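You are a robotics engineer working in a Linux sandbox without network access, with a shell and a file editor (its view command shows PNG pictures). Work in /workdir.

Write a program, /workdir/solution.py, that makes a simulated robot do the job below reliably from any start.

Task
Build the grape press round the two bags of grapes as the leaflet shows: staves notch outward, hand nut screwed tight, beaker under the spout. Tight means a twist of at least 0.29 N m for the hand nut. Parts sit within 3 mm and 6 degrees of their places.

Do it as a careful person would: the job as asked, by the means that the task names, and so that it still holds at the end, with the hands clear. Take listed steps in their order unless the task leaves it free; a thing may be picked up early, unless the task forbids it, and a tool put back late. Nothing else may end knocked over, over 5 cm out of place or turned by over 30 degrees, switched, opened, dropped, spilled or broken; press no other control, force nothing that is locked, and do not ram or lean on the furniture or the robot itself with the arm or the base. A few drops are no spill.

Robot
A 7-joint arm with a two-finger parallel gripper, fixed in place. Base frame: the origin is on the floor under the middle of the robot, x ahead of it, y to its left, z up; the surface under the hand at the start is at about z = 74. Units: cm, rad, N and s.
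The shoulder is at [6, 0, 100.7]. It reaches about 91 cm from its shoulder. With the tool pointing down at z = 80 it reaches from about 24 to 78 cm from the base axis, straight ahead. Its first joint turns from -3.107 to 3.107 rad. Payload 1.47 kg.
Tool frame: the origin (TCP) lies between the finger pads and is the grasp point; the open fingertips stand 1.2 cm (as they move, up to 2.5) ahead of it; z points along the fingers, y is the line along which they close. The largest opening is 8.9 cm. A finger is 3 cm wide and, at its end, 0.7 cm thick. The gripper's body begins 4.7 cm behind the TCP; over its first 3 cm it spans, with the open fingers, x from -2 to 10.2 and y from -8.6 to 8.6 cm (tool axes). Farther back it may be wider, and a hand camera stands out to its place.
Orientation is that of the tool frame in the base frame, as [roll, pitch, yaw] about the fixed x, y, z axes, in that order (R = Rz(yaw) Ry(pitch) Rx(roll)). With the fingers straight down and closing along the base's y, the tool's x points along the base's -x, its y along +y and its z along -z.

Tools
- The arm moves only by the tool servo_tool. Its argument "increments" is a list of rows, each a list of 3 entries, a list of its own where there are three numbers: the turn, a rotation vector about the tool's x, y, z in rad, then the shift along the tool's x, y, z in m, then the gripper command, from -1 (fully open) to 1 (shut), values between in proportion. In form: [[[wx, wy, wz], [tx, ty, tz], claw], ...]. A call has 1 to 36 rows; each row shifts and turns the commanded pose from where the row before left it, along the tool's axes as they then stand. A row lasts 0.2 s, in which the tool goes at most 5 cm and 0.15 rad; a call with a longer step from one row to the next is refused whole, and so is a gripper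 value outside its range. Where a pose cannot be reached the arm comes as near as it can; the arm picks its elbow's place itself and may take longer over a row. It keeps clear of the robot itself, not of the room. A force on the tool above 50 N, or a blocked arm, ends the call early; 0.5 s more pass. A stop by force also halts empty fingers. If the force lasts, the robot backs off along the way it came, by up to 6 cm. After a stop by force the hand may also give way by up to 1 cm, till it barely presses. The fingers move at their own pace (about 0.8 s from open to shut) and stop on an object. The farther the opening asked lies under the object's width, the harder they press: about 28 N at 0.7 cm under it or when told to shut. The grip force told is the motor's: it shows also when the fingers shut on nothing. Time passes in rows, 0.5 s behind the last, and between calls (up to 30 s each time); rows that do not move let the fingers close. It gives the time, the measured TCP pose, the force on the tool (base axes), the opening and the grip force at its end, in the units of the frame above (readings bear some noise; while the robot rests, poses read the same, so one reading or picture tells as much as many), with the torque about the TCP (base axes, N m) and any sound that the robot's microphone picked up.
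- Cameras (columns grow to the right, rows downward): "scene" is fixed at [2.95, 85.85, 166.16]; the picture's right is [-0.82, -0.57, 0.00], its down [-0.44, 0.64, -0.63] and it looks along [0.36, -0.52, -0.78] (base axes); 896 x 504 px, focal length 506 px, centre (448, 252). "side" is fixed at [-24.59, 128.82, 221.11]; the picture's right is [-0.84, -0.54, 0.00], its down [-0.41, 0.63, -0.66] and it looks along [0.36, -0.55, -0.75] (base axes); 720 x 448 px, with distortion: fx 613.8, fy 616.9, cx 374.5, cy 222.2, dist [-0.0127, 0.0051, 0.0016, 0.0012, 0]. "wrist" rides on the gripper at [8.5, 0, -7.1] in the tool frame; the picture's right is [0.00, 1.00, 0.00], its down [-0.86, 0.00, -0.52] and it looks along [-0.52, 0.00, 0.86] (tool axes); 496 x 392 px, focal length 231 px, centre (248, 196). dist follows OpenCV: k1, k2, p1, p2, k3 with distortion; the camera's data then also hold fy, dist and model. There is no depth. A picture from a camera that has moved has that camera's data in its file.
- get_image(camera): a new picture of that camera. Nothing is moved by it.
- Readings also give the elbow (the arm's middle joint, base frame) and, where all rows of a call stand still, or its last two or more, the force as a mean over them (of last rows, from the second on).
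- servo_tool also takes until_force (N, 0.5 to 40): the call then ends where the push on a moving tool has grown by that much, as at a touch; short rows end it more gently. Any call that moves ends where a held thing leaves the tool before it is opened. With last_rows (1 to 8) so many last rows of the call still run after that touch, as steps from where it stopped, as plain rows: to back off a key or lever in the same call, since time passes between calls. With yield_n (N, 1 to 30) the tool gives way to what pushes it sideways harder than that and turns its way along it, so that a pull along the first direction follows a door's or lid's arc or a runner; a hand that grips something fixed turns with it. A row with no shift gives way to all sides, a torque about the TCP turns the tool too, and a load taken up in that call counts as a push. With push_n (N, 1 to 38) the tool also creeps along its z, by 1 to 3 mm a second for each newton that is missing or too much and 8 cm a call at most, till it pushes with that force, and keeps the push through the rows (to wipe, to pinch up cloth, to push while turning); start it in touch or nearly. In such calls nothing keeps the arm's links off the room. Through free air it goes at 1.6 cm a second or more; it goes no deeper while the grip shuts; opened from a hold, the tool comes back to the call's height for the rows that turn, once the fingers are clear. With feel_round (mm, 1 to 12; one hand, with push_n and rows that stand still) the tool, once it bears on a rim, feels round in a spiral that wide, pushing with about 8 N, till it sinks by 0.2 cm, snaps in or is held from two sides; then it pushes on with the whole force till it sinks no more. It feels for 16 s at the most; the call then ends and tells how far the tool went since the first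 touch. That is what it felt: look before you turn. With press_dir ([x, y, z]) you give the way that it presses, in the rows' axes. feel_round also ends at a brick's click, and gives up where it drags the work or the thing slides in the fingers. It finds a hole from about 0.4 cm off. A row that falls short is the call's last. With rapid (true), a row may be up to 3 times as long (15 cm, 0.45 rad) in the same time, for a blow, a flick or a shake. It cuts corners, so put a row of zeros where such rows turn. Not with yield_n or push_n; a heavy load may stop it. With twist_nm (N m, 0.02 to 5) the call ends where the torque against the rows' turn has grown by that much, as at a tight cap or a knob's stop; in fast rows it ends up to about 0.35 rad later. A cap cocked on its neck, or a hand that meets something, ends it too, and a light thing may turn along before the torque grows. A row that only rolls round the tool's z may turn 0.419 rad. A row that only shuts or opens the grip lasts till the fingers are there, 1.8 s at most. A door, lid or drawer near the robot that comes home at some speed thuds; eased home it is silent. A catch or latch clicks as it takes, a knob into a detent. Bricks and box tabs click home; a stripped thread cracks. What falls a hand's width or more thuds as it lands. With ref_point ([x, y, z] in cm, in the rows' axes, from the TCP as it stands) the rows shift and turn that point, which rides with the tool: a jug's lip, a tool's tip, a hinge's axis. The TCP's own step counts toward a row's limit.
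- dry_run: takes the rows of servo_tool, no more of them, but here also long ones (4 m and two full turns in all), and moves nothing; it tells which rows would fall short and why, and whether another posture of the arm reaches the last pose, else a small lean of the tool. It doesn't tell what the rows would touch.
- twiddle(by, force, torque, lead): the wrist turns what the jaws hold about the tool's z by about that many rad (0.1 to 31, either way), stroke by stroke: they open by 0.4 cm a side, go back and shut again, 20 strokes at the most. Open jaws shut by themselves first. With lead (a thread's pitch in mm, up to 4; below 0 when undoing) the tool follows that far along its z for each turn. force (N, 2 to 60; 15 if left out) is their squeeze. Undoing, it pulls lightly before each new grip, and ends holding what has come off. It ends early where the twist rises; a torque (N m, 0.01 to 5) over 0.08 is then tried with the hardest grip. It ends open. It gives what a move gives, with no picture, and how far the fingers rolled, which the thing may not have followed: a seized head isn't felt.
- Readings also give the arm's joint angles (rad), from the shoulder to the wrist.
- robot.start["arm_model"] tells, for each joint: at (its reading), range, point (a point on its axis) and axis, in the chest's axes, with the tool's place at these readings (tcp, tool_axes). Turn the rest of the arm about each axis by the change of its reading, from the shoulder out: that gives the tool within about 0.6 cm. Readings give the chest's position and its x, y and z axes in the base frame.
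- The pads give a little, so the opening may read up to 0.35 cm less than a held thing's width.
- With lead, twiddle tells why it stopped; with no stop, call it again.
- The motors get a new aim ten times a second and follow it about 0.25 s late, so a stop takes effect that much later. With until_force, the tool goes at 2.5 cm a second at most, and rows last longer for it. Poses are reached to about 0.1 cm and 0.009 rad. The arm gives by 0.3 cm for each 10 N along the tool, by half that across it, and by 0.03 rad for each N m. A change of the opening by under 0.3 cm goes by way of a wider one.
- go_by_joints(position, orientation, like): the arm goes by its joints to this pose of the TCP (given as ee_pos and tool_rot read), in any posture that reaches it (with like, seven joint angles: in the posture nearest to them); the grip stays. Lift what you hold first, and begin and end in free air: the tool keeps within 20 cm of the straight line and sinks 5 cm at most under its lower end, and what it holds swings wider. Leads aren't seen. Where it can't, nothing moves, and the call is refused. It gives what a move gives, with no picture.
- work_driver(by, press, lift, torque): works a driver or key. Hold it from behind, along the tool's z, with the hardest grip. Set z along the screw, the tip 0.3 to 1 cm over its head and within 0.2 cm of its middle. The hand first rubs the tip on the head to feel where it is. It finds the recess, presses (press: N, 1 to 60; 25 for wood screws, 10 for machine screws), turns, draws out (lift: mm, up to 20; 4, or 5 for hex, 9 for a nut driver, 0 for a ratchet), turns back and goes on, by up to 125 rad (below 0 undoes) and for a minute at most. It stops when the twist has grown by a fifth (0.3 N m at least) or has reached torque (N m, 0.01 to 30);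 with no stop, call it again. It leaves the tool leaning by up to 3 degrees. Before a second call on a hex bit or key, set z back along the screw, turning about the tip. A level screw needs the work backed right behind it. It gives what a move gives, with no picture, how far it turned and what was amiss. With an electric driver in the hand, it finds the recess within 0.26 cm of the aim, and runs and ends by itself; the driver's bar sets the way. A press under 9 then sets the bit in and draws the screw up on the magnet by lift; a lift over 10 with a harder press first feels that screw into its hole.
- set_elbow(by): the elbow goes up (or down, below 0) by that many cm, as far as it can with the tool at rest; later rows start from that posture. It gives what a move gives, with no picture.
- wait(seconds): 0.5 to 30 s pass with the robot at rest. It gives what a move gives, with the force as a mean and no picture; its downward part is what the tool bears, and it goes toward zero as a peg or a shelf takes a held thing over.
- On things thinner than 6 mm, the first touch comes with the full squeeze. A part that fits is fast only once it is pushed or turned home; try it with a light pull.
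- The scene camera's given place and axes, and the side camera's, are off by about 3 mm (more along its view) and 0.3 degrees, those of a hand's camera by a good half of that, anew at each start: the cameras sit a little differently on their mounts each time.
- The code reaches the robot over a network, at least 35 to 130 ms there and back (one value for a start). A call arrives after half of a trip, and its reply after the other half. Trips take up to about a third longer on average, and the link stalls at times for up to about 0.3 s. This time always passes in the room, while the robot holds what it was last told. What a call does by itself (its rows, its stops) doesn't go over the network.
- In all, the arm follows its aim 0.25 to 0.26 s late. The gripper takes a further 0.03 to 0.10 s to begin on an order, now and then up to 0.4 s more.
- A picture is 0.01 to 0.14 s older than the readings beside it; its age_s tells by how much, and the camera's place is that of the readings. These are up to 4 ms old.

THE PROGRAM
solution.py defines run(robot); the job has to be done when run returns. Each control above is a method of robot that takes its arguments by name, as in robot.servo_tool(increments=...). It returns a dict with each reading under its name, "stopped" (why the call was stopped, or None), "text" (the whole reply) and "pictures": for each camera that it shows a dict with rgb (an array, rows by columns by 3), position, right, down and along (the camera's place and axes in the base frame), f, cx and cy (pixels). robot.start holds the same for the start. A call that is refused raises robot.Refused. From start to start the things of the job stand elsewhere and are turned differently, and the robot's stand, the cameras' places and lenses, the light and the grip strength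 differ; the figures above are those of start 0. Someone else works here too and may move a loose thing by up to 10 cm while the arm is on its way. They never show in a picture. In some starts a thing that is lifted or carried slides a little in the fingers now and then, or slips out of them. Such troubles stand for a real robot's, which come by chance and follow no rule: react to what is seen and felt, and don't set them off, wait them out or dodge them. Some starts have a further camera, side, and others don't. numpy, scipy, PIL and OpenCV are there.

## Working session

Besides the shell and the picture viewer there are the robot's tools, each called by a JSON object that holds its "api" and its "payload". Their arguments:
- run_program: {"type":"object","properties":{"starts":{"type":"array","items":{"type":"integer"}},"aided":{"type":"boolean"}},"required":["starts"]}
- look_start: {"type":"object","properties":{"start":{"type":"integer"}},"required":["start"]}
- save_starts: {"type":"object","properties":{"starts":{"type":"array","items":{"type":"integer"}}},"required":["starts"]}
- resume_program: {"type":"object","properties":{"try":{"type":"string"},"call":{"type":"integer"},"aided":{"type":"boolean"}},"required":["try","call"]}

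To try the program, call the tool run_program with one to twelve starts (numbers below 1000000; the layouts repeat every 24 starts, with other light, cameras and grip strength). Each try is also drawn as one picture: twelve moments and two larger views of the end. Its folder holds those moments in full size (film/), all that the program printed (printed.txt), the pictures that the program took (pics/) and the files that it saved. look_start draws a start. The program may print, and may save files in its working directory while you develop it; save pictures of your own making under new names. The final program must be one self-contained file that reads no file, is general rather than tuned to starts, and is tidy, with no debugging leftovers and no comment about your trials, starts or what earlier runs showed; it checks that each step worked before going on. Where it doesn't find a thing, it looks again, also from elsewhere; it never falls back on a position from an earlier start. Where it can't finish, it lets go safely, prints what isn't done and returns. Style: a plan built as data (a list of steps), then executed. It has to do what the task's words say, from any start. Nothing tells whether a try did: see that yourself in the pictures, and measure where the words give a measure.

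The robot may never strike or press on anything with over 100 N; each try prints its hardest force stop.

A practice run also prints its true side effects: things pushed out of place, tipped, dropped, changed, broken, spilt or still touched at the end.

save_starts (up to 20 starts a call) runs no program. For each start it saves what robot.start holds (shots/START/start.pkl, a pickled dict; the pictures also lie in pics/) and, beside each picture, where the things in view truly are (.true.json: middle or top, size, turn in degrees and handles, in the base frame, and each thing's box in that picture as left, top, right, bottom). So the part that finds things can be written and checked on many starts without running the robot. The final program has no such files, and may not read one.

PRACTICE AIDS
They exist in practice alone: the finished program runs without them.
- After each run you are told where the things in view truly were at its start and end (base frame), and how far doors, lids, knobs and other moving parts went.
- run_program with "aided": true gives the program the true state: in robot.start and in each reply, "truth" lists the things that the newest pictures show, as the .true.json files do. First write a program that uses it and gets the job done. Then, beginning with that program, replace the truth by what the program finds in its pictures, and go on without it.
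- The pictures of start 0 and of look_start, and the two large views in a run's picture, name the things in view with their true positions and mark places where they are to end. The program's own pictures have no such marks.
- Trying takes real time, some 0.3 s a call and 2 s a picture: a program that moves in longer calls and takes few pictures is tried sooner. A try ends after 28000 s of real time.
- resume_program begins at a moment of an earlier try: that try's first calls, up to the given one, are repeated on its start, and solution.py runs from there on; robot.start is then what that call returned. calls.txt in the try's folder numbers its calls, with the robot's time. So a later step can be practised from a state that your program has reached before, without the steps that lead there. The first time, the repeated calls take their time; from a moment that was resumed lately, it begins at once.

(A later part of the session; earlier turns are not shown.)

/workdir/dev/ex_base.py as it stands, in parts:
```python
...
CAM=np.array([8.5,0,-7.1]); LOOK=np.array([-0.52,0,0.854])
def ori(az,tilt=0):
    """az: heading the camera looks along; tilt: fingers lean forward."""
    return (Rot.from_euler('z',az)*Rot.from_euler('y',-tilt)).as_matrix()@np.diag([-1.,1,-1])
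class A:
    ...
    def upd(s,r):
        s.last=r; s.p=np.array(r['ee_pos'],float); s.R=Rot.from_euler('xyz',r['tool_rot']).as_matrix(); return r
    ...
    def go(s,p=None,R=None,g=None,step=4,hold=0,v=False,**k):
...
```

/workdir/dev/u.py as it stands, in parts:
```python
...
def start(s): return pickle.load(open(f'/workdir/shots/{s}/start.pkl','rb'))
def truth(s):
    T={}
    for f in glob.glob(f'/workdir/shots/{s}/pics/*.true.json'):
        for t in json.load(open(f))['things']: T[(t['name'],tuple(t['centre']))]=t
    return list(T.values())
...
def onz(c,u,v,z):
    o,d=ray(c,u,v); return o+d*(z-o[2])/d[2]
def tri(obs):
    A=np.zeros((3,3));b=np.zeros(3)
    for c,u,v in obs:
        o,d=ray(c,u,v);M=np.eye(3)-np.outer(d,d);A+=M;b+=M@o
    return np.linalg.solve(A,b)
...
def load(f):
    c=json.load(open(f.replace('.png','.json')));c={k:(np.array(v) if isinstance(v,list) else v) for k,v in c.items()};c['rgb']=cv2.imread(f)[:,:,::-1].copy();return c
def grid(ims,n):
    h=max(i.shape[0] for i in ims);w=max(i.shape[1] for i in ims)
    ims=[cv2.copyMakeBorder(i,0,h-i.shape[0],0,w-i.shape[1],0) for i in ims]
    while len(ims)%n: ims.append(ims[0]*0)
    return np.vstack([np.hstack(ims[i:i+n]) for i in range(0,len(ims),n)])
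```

View /workdir/runs/004_start0/film.png

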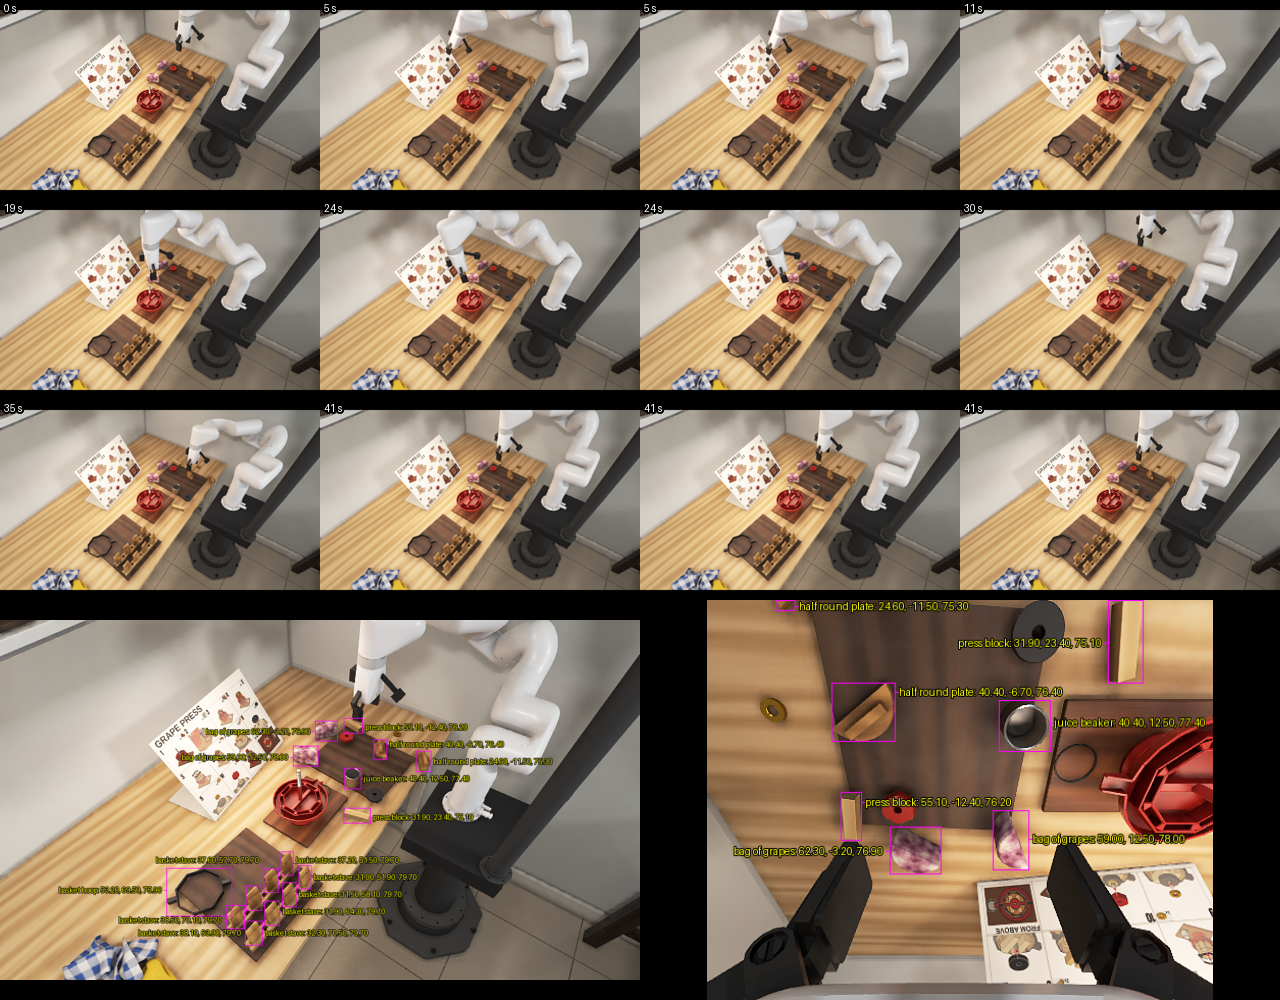

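```bash
cd /workdir/dev; python3 - <<'E'
from u import *
d='/workdir/runs/004_start0/pics/'
ims=[cv2.resize(cv2.imread(d+f'{i:03d}_wrist.png')[::-1,::-1],None,fx=2,fy=2,interpolation=cv2.INTER_CUBIC) for i in (3,6,8,12)]
cv2.imwrite('../v/a.png',grid(ims,2))
E
```

```text
(no output)
```

View /workdir/v/a.png

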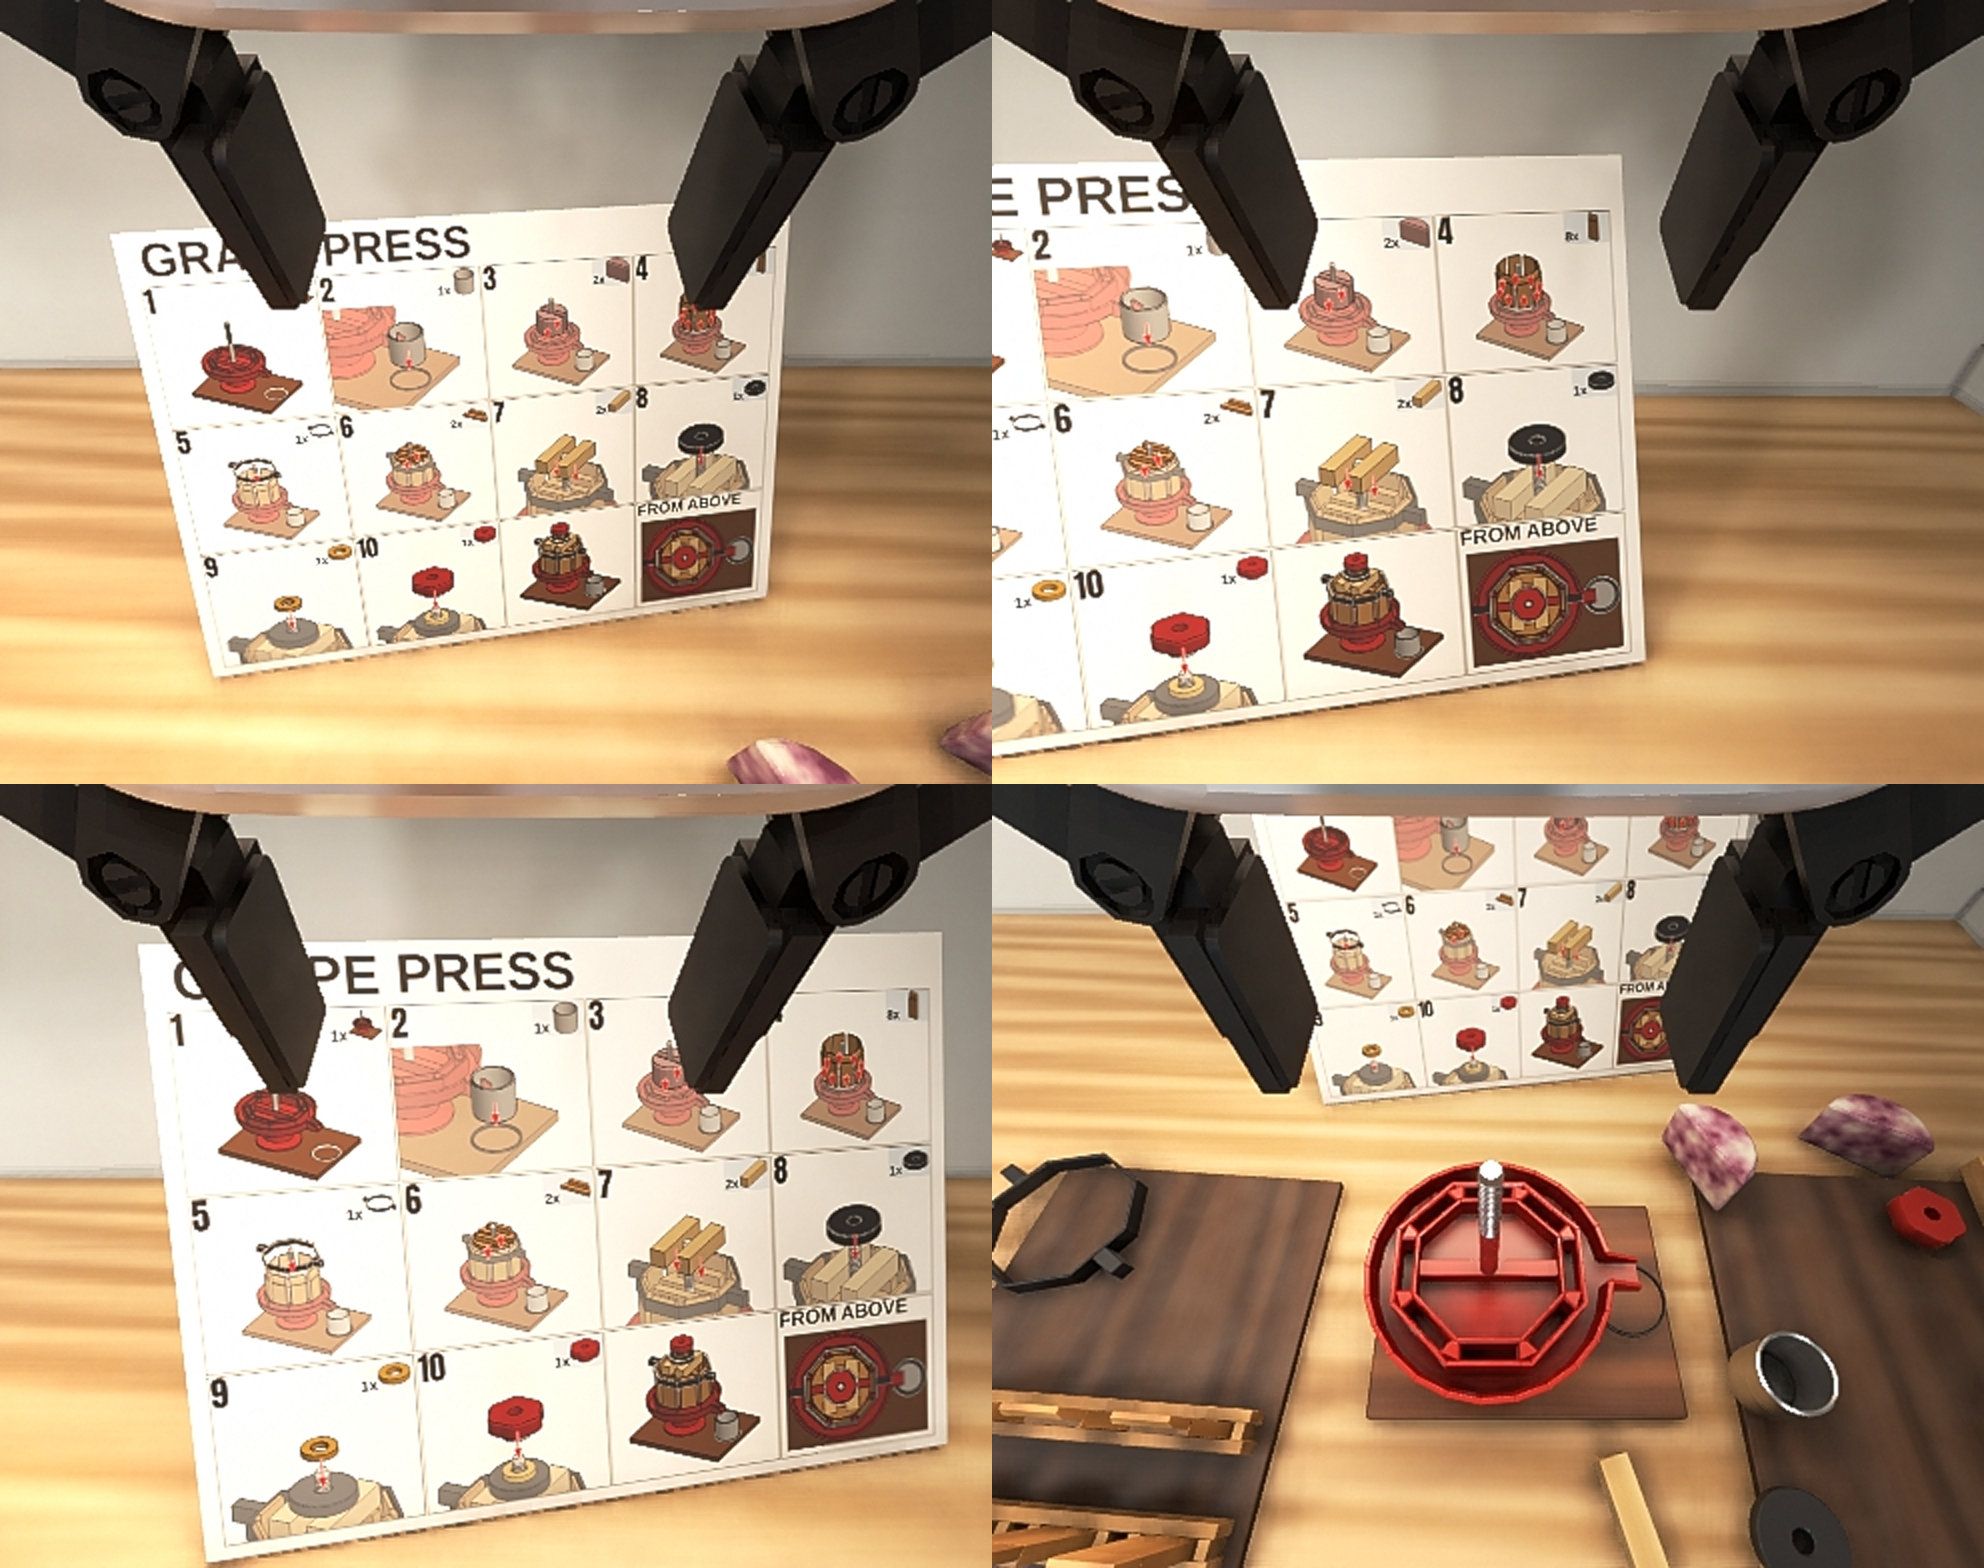

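```bash
cd /workdir/dev; cat > kin.py <<'E'
class Kin:
    def __init__(s,start):
        m=start['arm_model']; s.q0=np.array(m['at']); s.lim=np.array(m['range'])
        C=np.array(start['chest axes']).T; o=np.array(start['chest position'])
        s.pt=np.array(m['point'])@C.T+o; s.ax=np.array(m['axis'])@C.T; s.ax/=np.linalg.norm(s.ax,axis=1)[:,None]
        s.p0=C@m['tcp']+o; s.R0=Rot.from_matrix(C@np.array(m['tool_axes']).T).as_matrix()
    def fk(s,q):
        R=np.eye(3);t=np.zeros(3);P=[];Ax=[]
        Ms=Rot.from_rotvec(s.ax*(q-s.q0)[:,None]).as_matrix()
        for p,a,M in zip(s.pt,s.ax,Ms):
            P.append(R@p+t);Ax.append(R@a); t=t+R@(p-M@p); R=R@M
        return R@s.p0+t,R@s.R0,np.array(P),np.array(Ax)
    def ik(s,p,R):
        az=np.arctan2(p[1],p[0]-6); h=np.arctan2(-R[0,1],R[1,1])+np.pi
        q=np.array([az,0.3,0,1.5,0,1.2,(az-h+np.pi)%(2*np.pi)-np.pi]); fr=[0,1,3,4,5,6]
        for i in range(60):
            a,B,P,Ax=s.fk(q); e=np.r_[(p-a)/30,Rot.from_matrix(R@B.T).as_rotvec()]
            if abs(e).max()<1e-4: break
            J=np.vstack([np.cross(Ax,a-P).T/30,Ax.T])[:,fr]
            d=np.linalg.solve(J.T@J+1e-3*np.eye(6),J.T@e); q[fr]+=d*min(1,.4/abs(d).max())
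        q[6]=(q[6]+np.pi)%(2*np.pi)-np.pi
        return q,abs(e).max()
E
python3 - <<'E'
from u import *
exec(open('ex_base.py').read()); exec(open('kin.py').read())
for s in (0,6):
    k=Kin(start(s)); p,R,P,Ax=k.fk(np.zeros(7)); print(p,R,P,Ax,sep='\n')
for s in range(0,24,3):
    st=start(s);print(k.fk(np.array(st['arm_model']['at']))[0]-st['ee_pos'], Kin(st).p0-st['ee_pos'],st['chest position'])
for r in (20,25,30,40,60,70,75,78,80):
    print(r,k.ik(np.array([r,0,77.]),ori(np.pi)),k.ik(np.array([r,0,105.]),ori(np.pi+.5)))
for t in truth(6): print(t['name'],t['centre'],t['yaw'])
c=start(6)['pictures']['scene']
print(onz(c,563,238,76.8),onz(c,603,212,75.3),onz(c,516,368,74.8),onz(c,435,262,82.2),onz(c,497,278,75.1))
d='/workdir/runs/004_start0/pics/'
L=lambda i:load(d+f'{i:03d}_wrist.png')
f=lambda i,u,v:(L(i),496-u/2,392-v/2)
print('TL',tri([f(3,110,233),f(8,138,943-784)]),'BL',tri([f(3,214,678),f(8,207,1562-784)]),'BR',tri([f(3,767,597),f(8,946,1444-784),f(6,1645-992,661)]),'TR',tri([f(8,941,932-784),f(6,1621-992,154)]))
E
```

```text
[ -4.07   -0.015 188.92 ]
[[-1.     0.001  0.   ]
 [-0.001 -1.     0.   ]
 [ 0.     0.     1.   ]]
[[  6.01   -0.008 100.69 ]
 [  6.01   -0.008 100.69 ]
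 [  6.012  -0.005 129.993]
 [ 11.266  -0.006 129.994]
 [  3.527  -0.003 164.243]
 [  3.527  -0.003 164.243]
 [ -4.074  -0.015 173.94 ]]
[[ 0.     0.     1.   ]
 [-0.001  1.     0.   ]
 [ 0.    -0.     1.   ]
 [-0.001  1.    -0.   ]
 [ 0.     0.     1.   ]
 [-0.001  1.    -0.   ]
 [ 0.     0.     1.   ]]
[ -4.128   0.003 188.92 ]
[[-1. -0. -0.]
 [ 0. -1. -0.]
 [-0. -0.  1.]]
[[  5.97    0.009 100.69 ]
 [  5.97    0.009 100.69 ]
 [  5.968   0.007 129.985]
 [ 11.223   0.01  129.992]
 [  3.472   0.007 164.237]
 [  3.472   0.007 164.237]
 [ -4.127   0.008 173.94 ]]
[[ 0.  0.  1.]
 [ 0.  1.  0.]
 [-0. -0.  1.]
 [ 0.  1.  0.]
 [-0. -0.  1.]
 [ 0.  1.  0.]
 [-0. -0.  1.]]
[-0.024 -0.012  0.001] [ 0.018 -0.013  0.   ] [0.01, -0.01, 100.69]
[-0.029 -0.004  0.01 ] [-0.02   0.007  0.01 ] [-0.01, 0.01, 100.7]
[-0.049  0.001 -0.01 ] [-0.049  0.001 -0.01 ] [-0.03, 0.01, 100.69]
[-0.057  0.002 -0.008] [-0.03 -0.02 -0.01] [-0.01, 0.0, 100.69]
[-0.014  0.003 -0.012] [0.011 0.006 0.   ] [0.0, -0.0, 100.7]
[-0.015  0.012 -0.023] [ 0.001  0.006 -0.   ] [-0.01, 0.01, 100.71]
[-0.042  0.007 -0.018] [-0.005 -0.002 -0.03 ] [0.0, -0.01, 100.68]
[-0.028 -0.009 -0.022] [ 0.02 -0.02  0.  ] [0.02, -0.0, 100.71]
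20 (array([-0.   , -1.233,  0.   ,  3.426,  0.   ,  0.948, -0.   ]), np.float64(7.313212251413385e-05)) (array([-0.001, -1.222,  0.   ,  2.604, -0.   ,  1.76 , -0.501]), np.float64(3.2337886662977176e-05))
25 (array([-0.   , -0.584,  0.   ,  3.226, -0.   ,  0.5  , -0.   ]), np.float64(1.570865513969011e-05)) (array([-0.   , -1.029,  0.   ,  2.552, -0.   ,  1.619, -0.5  ]), np.float64(3.616626410500127e-07))
30 (array([-0.   , -0.315,  0.   ,  3.055, -0.   ,  0.401, -0.   ]), np.float64(6.993564130652885e-06)) (array([-0.   , -0.837,  0.   ,  2.474, -0.   ,  1.505, -0.5  ]), np.float64(1.5694563454360378e-05))
40 (array([-0.   ,  0.011,  0.   ,  2.717, -0.   ,  0.413, -0.   ]), np.float64(2.037427466821858e-05)) (array([-0.   , -0.473,  0.   ,  2.252, -0.   ,  1.363, -0.5  ]), np.float64(1.3724006129696893e-05))
60 (array([ 0.   ,  0.515,  0.   ,  1.953, -0.   ,  0.674,  0.   ]), np.float64(5.8288071256148065e-06)) (array([ 0.   ,  0.214,  0.   ,  1.538, -0.   ,  1.39 , -0.5  ]), np.float64(2.864209344011215e-05))
70 (array([ 0.   ,  0.811,  0.   ,  1.435, -0.   ,  0.895,  0.   ]), np.float64(4.3179441997646485e-06)) (array([ 0.   ,  0.689,  0.   ,  0.824, -0.   ,  1.629, -0.5  ]), np.float64(3.733671424489178e-05))
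75 (array([ 0.   ,  1.021,  0.   ,  1.057, -0.   ,  1.064,  0.   ]), np.float64(5.345237034835766e-05)) (array([ 0.   ,  0.789,  0.   ,  0.7  , -0.   ,  1.637, -0.5  ]), np.float64(0.08598047497926681))
78 (array([ 0.   ,  1.251,  0.   ,  0.635, -0.   ,  1.256, -0.   ]), np.float64(5.248172724729253e-05)) (array([ 0.   ,  0.808,  0.   ,  0.7  , -0.   ,  1.608, -0.5  ]), np.float64(0.1609792883905494))
80 (array([ 0.   ,  1.503,  0.   ,  0.171, -0.   ,  1.461, -0.   ]), np.float64(0.055885641117727876)) (array([ 0.   ,  0.819,  0.   ,  0.7  , -0.   ,  1.59 , -0.5  ]), np.float64(0.21191997614031094))
juice beaker [10.8, -33.8, 76.8] -15.0
bag of grapes [38.3, -60.0, 76.9] 94.0
half round plate [28.3, -22.3, 75.3] -54.0
press block [19.9, -49.4, 76.2] -163.0
bag of grapes [49.2, -42.4, 76.9] -122.0
half round plate [14.8, -57.6, 75.8] 159.0
press block [6.4, -49.9, 75.1] 103.0
basket stave [64.5, 14.5, 79.7] -131.0
basket stave [60.4, 9.9, 79.7] -131.0
basket stave [56.3, 5.2, 79.7] -131.0
basket stave [52.3, 0.5, 79.7] -131.0
basket stave [69.2, 10.4, 79.7] -131.0
basket stave [65.1, 5.8, 79.7] -131.0
basket stave [61.0, 1.1, 79.7] -131.0
basket stave [56.9, -3.5, 79.7] -131.0
basket hoop [67.7, -8.5, 75.9] 33.0
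[ 31.648 -44.143  76.8  ] [ 25.763 -58.538  75.3  ] [ 33.525 -10.651  74.8  ] [ 48.621 -22.58   82.2  ] [ 40.631 -31.243  75.1  ]
TL [ 82.203  52.069 100.892] BL [66.099 47.761 79.17 ] BR [73.069  8.608 74.796] TR [ 87.628  10.62  100.777]
```

```bash
cd /workdir/dev; cat >> kin.py <<'E'
def jgo(a,k,p,R):
    p=np.array(p,float); q,e=k.ik(p,R)
    try:
        r=a.upd(a.r.go_by_joints(position=p.tolist(),orientation=Rot.from_matrix(R).as_euler('xyz').tolist(),like=np.clip(q,k.lim[:,0],k.lim[:,1]).tolist()))
        print('jgo',p,'err',a.p-p,Rot.from_matrix(R.T@a.R).as_rotvec(),'want',q,'got',r['joint angles'],r['stopped'],r['time_s'],'fk',k.fk(np.array(r['joint angles']))[0]-a.p)
    except a.r.Refused as x: print('REFUSED',p,q,e,x)
def pose(t,az,tilt,dist,up=0.1):
    R=ori(az,tilt); d=R@(LOOK+up*np.array([0.854,0,0.52])); d/=np.linalg.norm(d)
    return np.array(t)-d*dist-R@CAM,R
E
cat ex_base.py kin.py > ../solution.py; cat >> ../solution.py <<'E'
def run(robot):
    a=A(robot);k=Kin(robot.start)
    def see(name,*x,j=False):
        p,R=pose(*x)
        if j: jgo(a,k,p,R)
        else: r=a.go(p,R); print('   q',r['joint angles'], r['text'] if np.linalg.norm(a.p-p)>.6 else '')
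        r=robot.get_image(camera='wrist'); c=r['pictures']['wrist']; c['p']=a.p;c['R']=a.R;c['name']=name
        pics.append(c)
    pics=[]
    jgo(a,k,[45,10,110],ori(-0.1))
    BR=np.array([73.07,8.6,74.8]);U=np.array([14.56,2.0,26.0])/29.9;Lf=np.array([-5.43,41.45,0])/41.8
    see('l8',BR+Lf*7+U*13.5,-0.03,0.4,16.5,0.15,j=True)
    see('l7',BR+Lf*16+U*13.5,0.1,0.4,16.5,0.15)
    see('l6',BR+Lf*26+U*13.5,0.13,0.4,16.5,0.15)
    see('l11',BR+Lf*16+U*5,0.1,0.4,16.5,0.15)
    see('l12',BR+Lf*6+U*5,-0.03,0.4,15.5,0.15)
    a.go([55,10,110],ori(-0.1))
    for az in (0.2,-0.6,-1.57,-2.35,3.14,2.35,1.57):
        see('press',[46.4,33,86],az,0,25,0.15,j=True)
    jgo(a,k,[40,55,105],ori(1.57))
    for az in (1.57,2.3,3.14,-1.57,0):
        see('rack',[34.8,61,82],az,0,20,0.1,j=True)
    see('hoop',[53.2,69.5,76],0.6,0.3,22,0.1)
    jgo(a,k,[40,55,110],ori(0))
    jgo(a,k,[42,5,110],ori(-1.57))
    see('pressside',[46.4,33,87],1.57,0.6,28,0.1,j=True)
    jgo(a,k,[42,5,100],ori(3.14))
    for az in (3.14,-1.8):
      for n,t in dict(beaker=[40.4,12.5,78],disc=[31.2,13.5,77],plate=[40.4,-6.7,77],washer=[39.6,-20,76],nut=[53.4,-4.4,77],block=[55.1,-12.4,77],bag=[59,12.5,78]).items():
        see(n,t,az,0,16,0.1)
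    a.go([42,5,100],ori(3.14))
    pickle.dump(pics,open('pics.pkl','wb'))
E
python3 - <<'E'
from u import *
for s in range(24):
    print(s,[(t['name'][:9],t['tilt'],t['foot_top_z']) for t in truth(s) if t['tilt']>0 or t['foot_top_z'][0] not in (74.0,75.1)])
E
```

```text
0 []
1 [('bag of gr', 10, [73.9, 81.3])]
2 []
3 [('basket ho', 9, [73.6, 78.0])]
4 [('half roun', 18, [74.0, 78.4]), ('basket ho', 7, [73.8, 77.9])]
5 []
6 [('juice bea', 15, [73.7, 80.0]), ('half roun', 12, [73.6, 77.9])]
7 [('juice bea', 15, [73.6, 80.0])]
8 []
9 [('bag of gr', 66, [73.2, 80.3]), ('press blo', 13, [74.0, 77.9])]
10 []
11 [('juice bea', 18, [73.7, 80.1]), ('press blo', 8, [74.0, 77.3])]
12 []
13 [('juice bea', 18, [73.9, 79.9]), ('half roun', 18, [74.0, 77.7]), ('press blo', 8, [74.0, 77.3])]
14 []
15 []
16 []
17 [('bag of gr', 72, [73.8, 79.5])]
18 []
19 []
20 [('basket ho', 7, [73.9, 77.8])]
21 [('juice bea', 16, [73.8, 79.9])]
22 [('bag of gr', 7, [73.8, 80.5])]
23 []
```

{"api": "run_program", "payload": {"starts": [0]}}

```text
start 0: the program ran to its end; ended at 81 s after 73 calls; force stops 0; side effects: none; picture: runs/005_start0/film.png
truly, at the start (base frame, cm): juice beaker middle [40.4, 12.5, 77.4], turned -86.0 degrees; bag of grapes middle [59.0, 12.5, 78.0], turned -157.0 degrees; half round plate middle [24.6, -11.5, 75.3], turned 124.0 degrees; press block middle [55.1, -12.4, 76.2], turned -10.0 degrees; bag of grapes middle [62.3, -3.2, 76.9], turned -124.0 degrees; half round plate middle [40.4, -6.7, 76.4], turned -56.0 degrees; press block middle [31.9, 23.4, 75.1], turned -165.0 degrees; basket stave middle [32.3, 70.5, 79.7], turned -94.0 degrees; basket stave middle [31.9, 64.3, 79.7], turned -94.0 degrees; basket stave middle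 [31.5, 58.1, 79.7], turned -94.0 degrees; basket stave middle [31.0, 51.9, 79.7], turned -94.0 degrees; basket stave middle [38.5, 70.1, 79.7], turned -94.0 degrees; basket stave middle [38.1, 63.9, 79.7], turned -94.0 degrees; basket stave middle [37.6, 57.7, 79.7], turned -94.0 degrees; basket stave middle [37.2, 51.5, 79.7], turned -94.0 degrees; basket hoop middle [53.2, 69.5, 75.9], turned 56.0 degrees
truly, at the end (base frame, cm): juice beaker middle [40.4, 12.5, 77.4], turned -86.0 degrees; bag of grapes middle [59.0, 12.5, 78.0], turned -157.0 degrees; half round plate middle [24.6, -11.5, 75.3], turned 124.0 degrees; press block middle [55.1, -12.4, 76.2], turned -10.0 degrees; bag of grapes middle [62.3, -3.2, 76.9], turned -124.0 degrees; half round plate middle [40.4, -6.7, 76.4], turned -56.0 degrees; press block middle [31.9, 23.4, 75.1], turned -165.0 degrees; basket stave middle [32.3, 70.5, 79.7], turned -94.0 degrees; basket stave middle [31.9, 64.3, 79.7], turned -94.0 degrees; basket stave middle [31.5, 58.1, 79.7], turned -94.0 degrees; basket stave middle [31.0, 51.9, 79.7], turned -94.0 degrees; basket stave middle [38.5, 70.1, 79.7], turned -94.0 degrees; basket stave middle [38.1, 63.9, 79.7], turned -94.0 degrees; basket stave middle [37.6, 57.7, 79.7], turned -94.0 degrees; basket stave middle [37.2, 51.5, 79.7], turned -94.0 degrees; basket hoop middle [53.2, 69.5, 75.9], turned 56.0 degrees
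215, 2.892, 0.157, 0.744, 0.391] 
go [38.82  -6.697 84.326] err [-0.18   0.197  0.024] [-0.002 -0.005  0.001] F [1.5, -0.7, 0.1] [-0.02, -0.02, 0.01] op 8.92 0.1 t 55.1 []
   q [-0.021, -0.251, -0.18, 2.693, -0.073, 0.703, -0.138] 
go [ 38.02  -19.997  83.326] err [-0.03  -0.133  0.114] [0.002 0.005 0.002] F [0.2, 0.0, -0.2] [0.04, -0.04, 0.01] op 8.92 0.0 t 56.6 []
   q [-0.161, -0.086, -0.405, 2.557, -0.047, 0.661, -0.525] 
go [51.82  -4.397 84.326] err [ 0.2    0.147 -0.236] [-0.008 -0.004  0.003] F [0.1, -1.2, 0.3] [0.03, 0.01, 0.01] op 8.92 0.0 t 58.5 []
   q [0.072, 0.161, -0.162, 2.239, 0.026, 0.745, -0.103] 
go [ 53.52  -12.397  84.326] err [-0.01  -0.033 -0.016] [ 0.007  0.002 -0.004] F [-0.1, 0.3, 0.0] [0.0, 0.02, -0.02] op 8.92 0.2 t 59.8 []
   q [-0.051, 0.243, -0.213, 2.126, 0.082, 0.78, -0.318] 
go [57.42  12.503 85.326] err [-0.03  -0.043 -0.116] [-0.004 -0.005  0.   ] F [0.5, -0.7, 1.0] [0.07, 0.03, -0.01] op 8.92 0.0 t 61.8 []
   q [0.276, 0.333, -0.038, 1.957, 0.014, 0.857, 0.23] 
go [40.041 10.961 85.326] err [0.019 0.049 0.044] [-0.004  0.005  0.003] F [0.1, 0.0, -0.3] [0.0, 0.0, -0.02] op 8.92 0.0 t 65.2 []
   q [0.262, -0.194, 0.051, 2.608, 0.017, 0.721, -1.042] 
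go [30.841 11.961 84.326] err [-0.121 -0.101  0.014] [-0.001 -0.002 -0.005] F [0.4, -0.2, 1.0] [0.0, -0.05, -0.02] op 8.92 0.1 t 66.5 []
   q [0.375, -0.485, 0.082, 2.883, 0.054, 0.744, -0.939] 
go [40.041 -8.239 84.326] err [ 0.019  0.059 -0.056] [-0.    -0.004  0.001] F [0.6, -0.3, 0.0] [0.01, -0.01, 0.0] op 8.92 0.0 t 69.2 []
   q [0.089, -0.199, -0.33, 2.639, -0.106, 0.693, -1.494] 
go [ 39.241 -21.539  83.326] err [ 0.039 -0.061  0.064] [0.004 0.001 0.002] F [-0.4, -0.2, 0.1] [-0.04, 0.0, 0.01] op 8.92 0.1 t 70.7 []
   q [-0.038, -0.017, -0.538, 2.485, -0.014, 0.675, -1.904] 
go [53.041 -5.939 84.326] err [ 0.039 -0.091 -0.056] [0.004 0.003 0.002] F [0.5, 0.0, 0.1] [-0.02, 0.01, -0.02] op 8.92 0.0 t 73.4 []
   q [0.171, 0.202, -0.305, 2.189, 0.091, 0.766, -1.536] 
go [ 54.741 -13.939  84.326] err [-0.011  0.249  0.084] [-0.004 -0.004 -0.   ] F [-0.5, 0.0, 0.3] [0.03, 0.0, 0.01] op 8.92 0.0 t 75.4 []
   q [0.049, 0.291, -0.339, 2.068, 0.129, 0.798, -1.707] 
go [58.641 10.961 85.326] err [-0.091 -0.151  0.164] [ 0.002  0.002 -0.   ] F [0.0, -0.9, 0.1] [0.06, 0.05, 0.0] op 8.92 0.0 t 77.5 []
   q [0.389, 0.356, -0.204, 1.925, 0.094, 0.871, -1.206] 
go [ 42.   5. 100.] err [-0.03  0.02 -0.23] [-0.001  0.003 -0.004] F [0.6, 0.6, -1.1] [0.01, 0.01, 0.03] op 8.92 0.1 t 80.5 []
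```

```bash
cd /workdir/dev; cut -c1-330 ../runs/005_start0/printed.txt | head -32 | sed 's/  */ /g'; python3 - <<'E'
from u import *
P=pickle.load(open('/workdir/runs/005_start0/pics.pkl','rb'))
print([(i,c['name']) for i,c in enumerate(P)])
f=lambda i:cv2.resize(P[i]['rgb'][::-1,::-1,::-1][130:330,130:370],None,fx=2.7,fy=2.7,interpolation=cv2.INTER_CUBIC)
cv2.imwrite('../v/a.png',grid([f(i) for i in range(5)],3))
E
```

```text
jgo [ 45. 10. 110.] err [ 0.01 0.03 -0.01] [-0.001 0. -0.002] want [ 0.251 -0.252 0. 1.922 0. 1.471 -2.79 ] got [0.271, -0.251, -0.016, 1.922, -0.003, 1.471, -2.787] None 2.1 fk [-0.03 0.047 -0.016]
jgo [77.515 16.481 94.828] err [-0.005 0.049 -0.048] [ 0. 0.011 -0. ] want [ 0.252 0.675 0. 1.276 -0.15 0.811 -2.776] got [0.257, 0.682, -0.005, 1.258, -0.14, 0.829, -2.786] None 3.9 fk [0.008 0.096 0.113]
go [76.352 25.247 94.828] err [-0.062 -0.097 -0.058] [ 0.003 -0.012 -0.004] F [-0.1, 0.0, 0.0] [0.03, -0.01, 0.02] op 8.92 0.1 t 5.9 []
 q [0.344, 0.724, 0.04, 1.203, -0.187, 0.827, -2.777] 
go [75.057 35.127 94.828] err [0.083 0.023 0.132] [ 0.001 -0.002 0.006] F [-0.2, -1.0, -0.2] [-0.01, -0.01, -0.01] op 8.92 0.1 t 7.3 []
 q [0.483, 0.915, 0.052, 0.864, -0.222, 1.0, -2.674] 
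go [72.212 24.679 87.437] err [-0.032 -0.139 0.063] [ 0. 0.002 -0.003] F [0.3, 0.4, 0.2] [0.04, -0.01, 0.01] op 8.92 0.1 t 9.0 []
 q [0.36, 0.648, 0.017, 1.534, -0.209, 0.585, -2.717] 
go [74.222 14.899 86.739] err [-0.022 0.281 -0.129] [-0.009 0.004 -0. ] F [-0.8, 0.9, 0.0] [-0.08, 0.02, -0.03] op 8.92 0.2 t 10.3 []
 q [0.23, 0.637, 0.005, 1.581, -0.185, 0.546, -2.738] 
go [ 55. 10. 110.] err [ 0.11 0.07 -0.11] [ 0.002 -0.003 0.003] F [0.7, -0.2, -0.3] [-0.01, 0.03, -0.02] op 8.92 0.1 t 13.3 []
jgo [ 45.233 32.763 101.945] err [ 0.027 -0.123 0.085] [-0.002 0. -0.001] want [ 0.696 0.112 0. 1.755 0. 1.274 -2.645] got [0.614, 0.11, 0.084, 1.756, -0.009, 1.274, -2.642] None 15.4 fk [0.032 0.033 0.004]
jgo [ 45.417 33.672 101.945] err [-0.017 -0.002 0.025] [0.002 0. 0.003] want [ 0.707 0.137 0. 1.724 0. 1.28 -1.834] got [0.648, 0.138, 0.065, 1.723, -0.009, 1.283, -1.827] None 17.9 fk [-0.062 0.048 -0.044]
jgo [ 46.399 34.19 101.945] err [ 0.041 0.02 -0.035] [0.002 0. 0.003] want [ 0.702 0.175 0. 1.676 0. 1.291 -0.869] got [0.684, 0.178, 0.019, 1.674, -0.002, 1.292, -0.866] None 19.9 fk [-0.006 -0.016 -0.073]
jgo [ 47.237 33.847 101.945] err [0.003 0.043 0.005] [ 0.004 -0.002 0.001] want [ 0.687 0.189 0. 1.657 0. 1.295 -0.104] got [0.712, 0.194, -0.03, 1.651, 0.009, 1.3, -0.108] None 21.6 fk [ 0.052 -0.049 -0.042]
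jgo [ 47.59 32.998 101.945] err [-0. 0.042 0.015] [-0. 0. -0.002] want [0.67 0.18 0. 1.668 0. 1.293 0.673] got [0.654, 0.182, 0.017, 1.667, -0.003, 1.293, 0.674] None 23.3 fk [ 0.059 -0.069 -0.044]
jgo [ 47.237 32.153 101.945] err [-0.017 0.017 0.005] [0.002 0. 0.001] want [0.662 0.152 0. 1.704 0. 1.285 1.454] got [0.691, 0.152, -0.03, 1.705, 0.005, 1.283, 1.452] None 25.1 fk [-0.014 0.057 0.004]
jgo [ 46.399 31.81 101.945] err [-0.019 -0.05 0.025] [0.002 0. 0.001] want [0.667 0.122 0. 1.743 0. 1.277 2.239] got [0.724, 0.12, -0.061, 1.745, 0.007, 1.276, 2.234] None 26.8 fk [-0.018 0.005 -0.003]
jgo [ 40. 55. 105.] err [-0.02 0.01 0.04] [ 0.002 -0. -0.001] want [1.017 0.744 0. 0.732 0. 1.666 2.589] got [1.0, 0.742, 0.04, 0.733, -0.03, 1.665, 2.599] None 29.0 fk [ 0.073 -0.034 0.028]
jgo [34.8 60.85 92.933] err [ 0.03 -0.03 0.087] [ 0.002 0.002 -0.001] want [1.128 0.796 0. 0.993 0. 1.353 2.701] got [1.133, 0.798, -0.009, 0.988, 0.003, 1.356, 2.698] None 30.1 fk [ 0.07 0.011 -0.067]
jgo [34.9 60.888 92.933] err [ 0.01 -0.008 -0.053] [-0.001 0. -0.001] want [1.127 0.8 0. 0.985 0. 1.356 1.969] got [1.126, 0.801, 0.005, 0.984, -0.003, 1.356, 1.97] None 31.8 fk [-0.096 0.073 0.041]
jgo [34.95 61. 92.933] err [ 0.03 -0.02 0.047] [-0.002 -0. 0. ] want [1.127 0.808 0. 0.972 0. 1.362 1.13 ] got [1.11, 0.812, 0.033, 0.963, -0.026, 1.368, 1.14] None 33.6 fk [0.024 0.029 0.018]
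jgo [34.8 61.15 92.933] err [-0.02 -0.05 -0.013] [-0.002 -0.002 -0.001] want [ 1.13 0.812 0. 0.964 0. 1.365 -0.441] got [1.117, 0.812, 0.028, 0.969, -0.021, 1.363, -0.433] None 36.2 fk [-0.083 0.029 -0.144]
jgo [34.65 61. 92.933] err [-0.03 0. 0.007] [-0.002 0. -0.004] want [ 1.131 0.8 0. 0.986 0. 1.356 -2.01 ] got [1.121, 0.798, 0.023, 0.991, -0.016, 1.353, -2.007] None 38.8 fk [-0.123 0.025 -0.087]
go [49.293 66.827 87.867] err [-3.863 -1.777 1.263] [0.025 0.076 0.161] F [-0.4, -0.4, 0.6] [-0.01, -0.01, 0.02] op 8.92 0.1 t 40.5 []
 q [1.052, 1.203, 0.035, 0.436, -0.152, 1.316, -2.491] time_s: 40.5
ee_pos: [45.43, 65.05, 89.13]
tool_rot: [3.124, 0.222, -2.707]
ft_force: [-0.4, -0.4, 0.6]
wrist_torque: [-0.01, -0.01, 0.02]
opening: 8.92
finger_force: 0.1
[(0, 'l8'), (1, 'l7'), (2, 'l6'), (3, 'l11'), (4, 'l12'), (5, 'press'), (6, 'press'), (7, 'press'), (8, 'press'), (9, 'press'), (10, 'press'), (11, 'press'), (12, 'rack'), (13, 'rack'), (14, 'rack'), (15, 'rack'), (16, 'rack'), (17, 'hoop'), (18, 'pressside'), (19, 'beaker'), (20, 'disc'), (21, 'plate'), (22, 'washer'), (23, 'nut'), (24, 'block'), (25, 'bag'), (26, 'beaker'), (27, 'disc'), (28, 'plate'), (29, 'washer'), (30, 'nut'), (31, 'block'), (32, 'bag')]
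```

View /workdir/v/a.png

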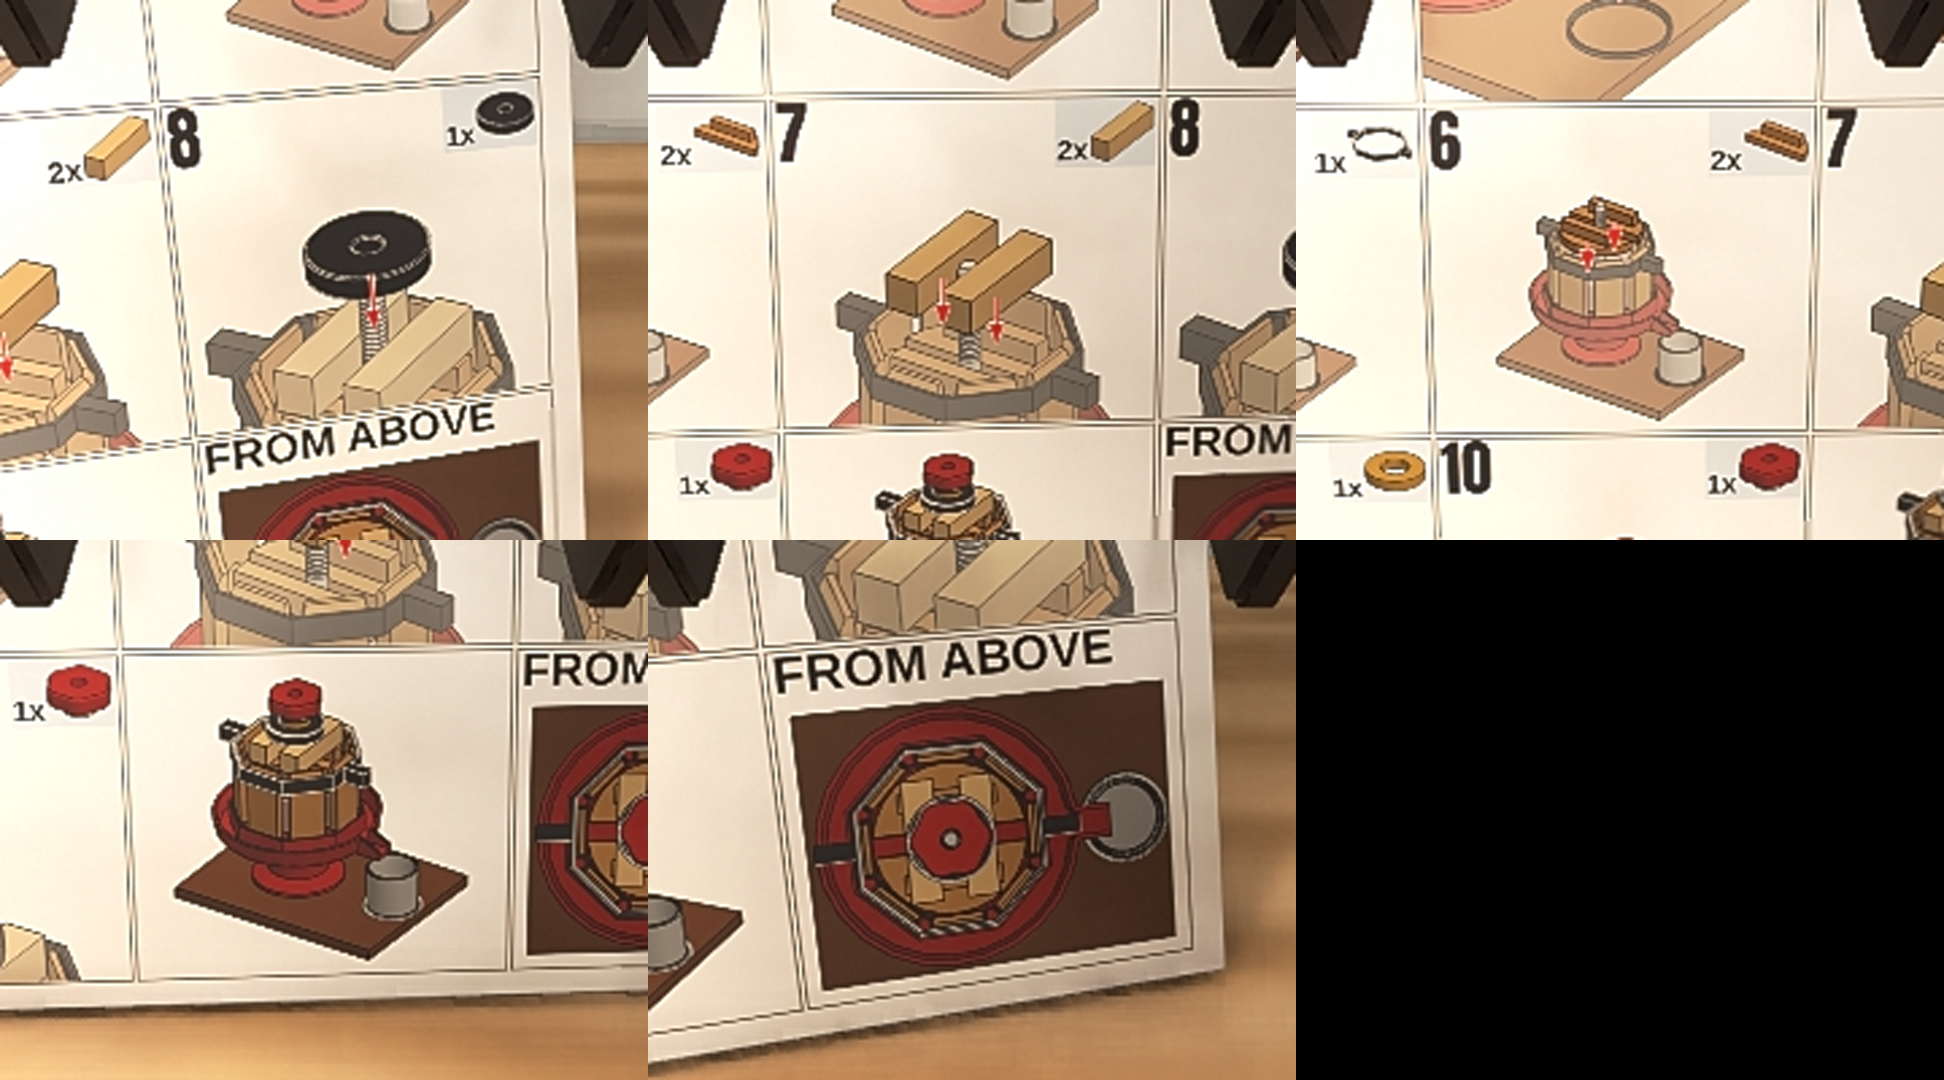

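```bash
cd /workdir/dev; python3 - <<'E'
from u import *
P=pickle.load(open('/workdir/runs/005_start0/pics.pkl','rb'))
f=lambda i:cv2.resize(P[i]['rgb'][:,:,::-1][20:270,110:390],None,fx=3.5,fy=3.5,interpolation=cv2.INTER_CUBIC)
cv2.imwrite('../v/a.png',grid([f(i) for i in (5,7,11,18)],2))
f=lambda i:cv2.resize(P[i]['rgb'][:,:,::-1][0:320,40:456],None,fx=2.3,fy=2.3,interpolation=cv2.INTER_CUBIC)
cv2.imwrite('../v/b.png',grid([f(i) for i in (12,13,14,16)],2))
f=lambda i:cv2.resize(P[i]['rgb'][:,:,::-1][95:245,173:323],None,fx=3.2,fy=3.2,interpolation=cv2.INTER_CUBIC)
cv2.imwrite('../v/c.png',grid([f(i) for i in (19,26,20,27,21,28,22,29,23,30,24,31,25,32)]+[cv2.resize(P[17]['rgb'][110:310,140:340,::-1],(480,480),interpolation=cv2.INTER_CUBIC)],4))
E
```

```text
(no output)
```

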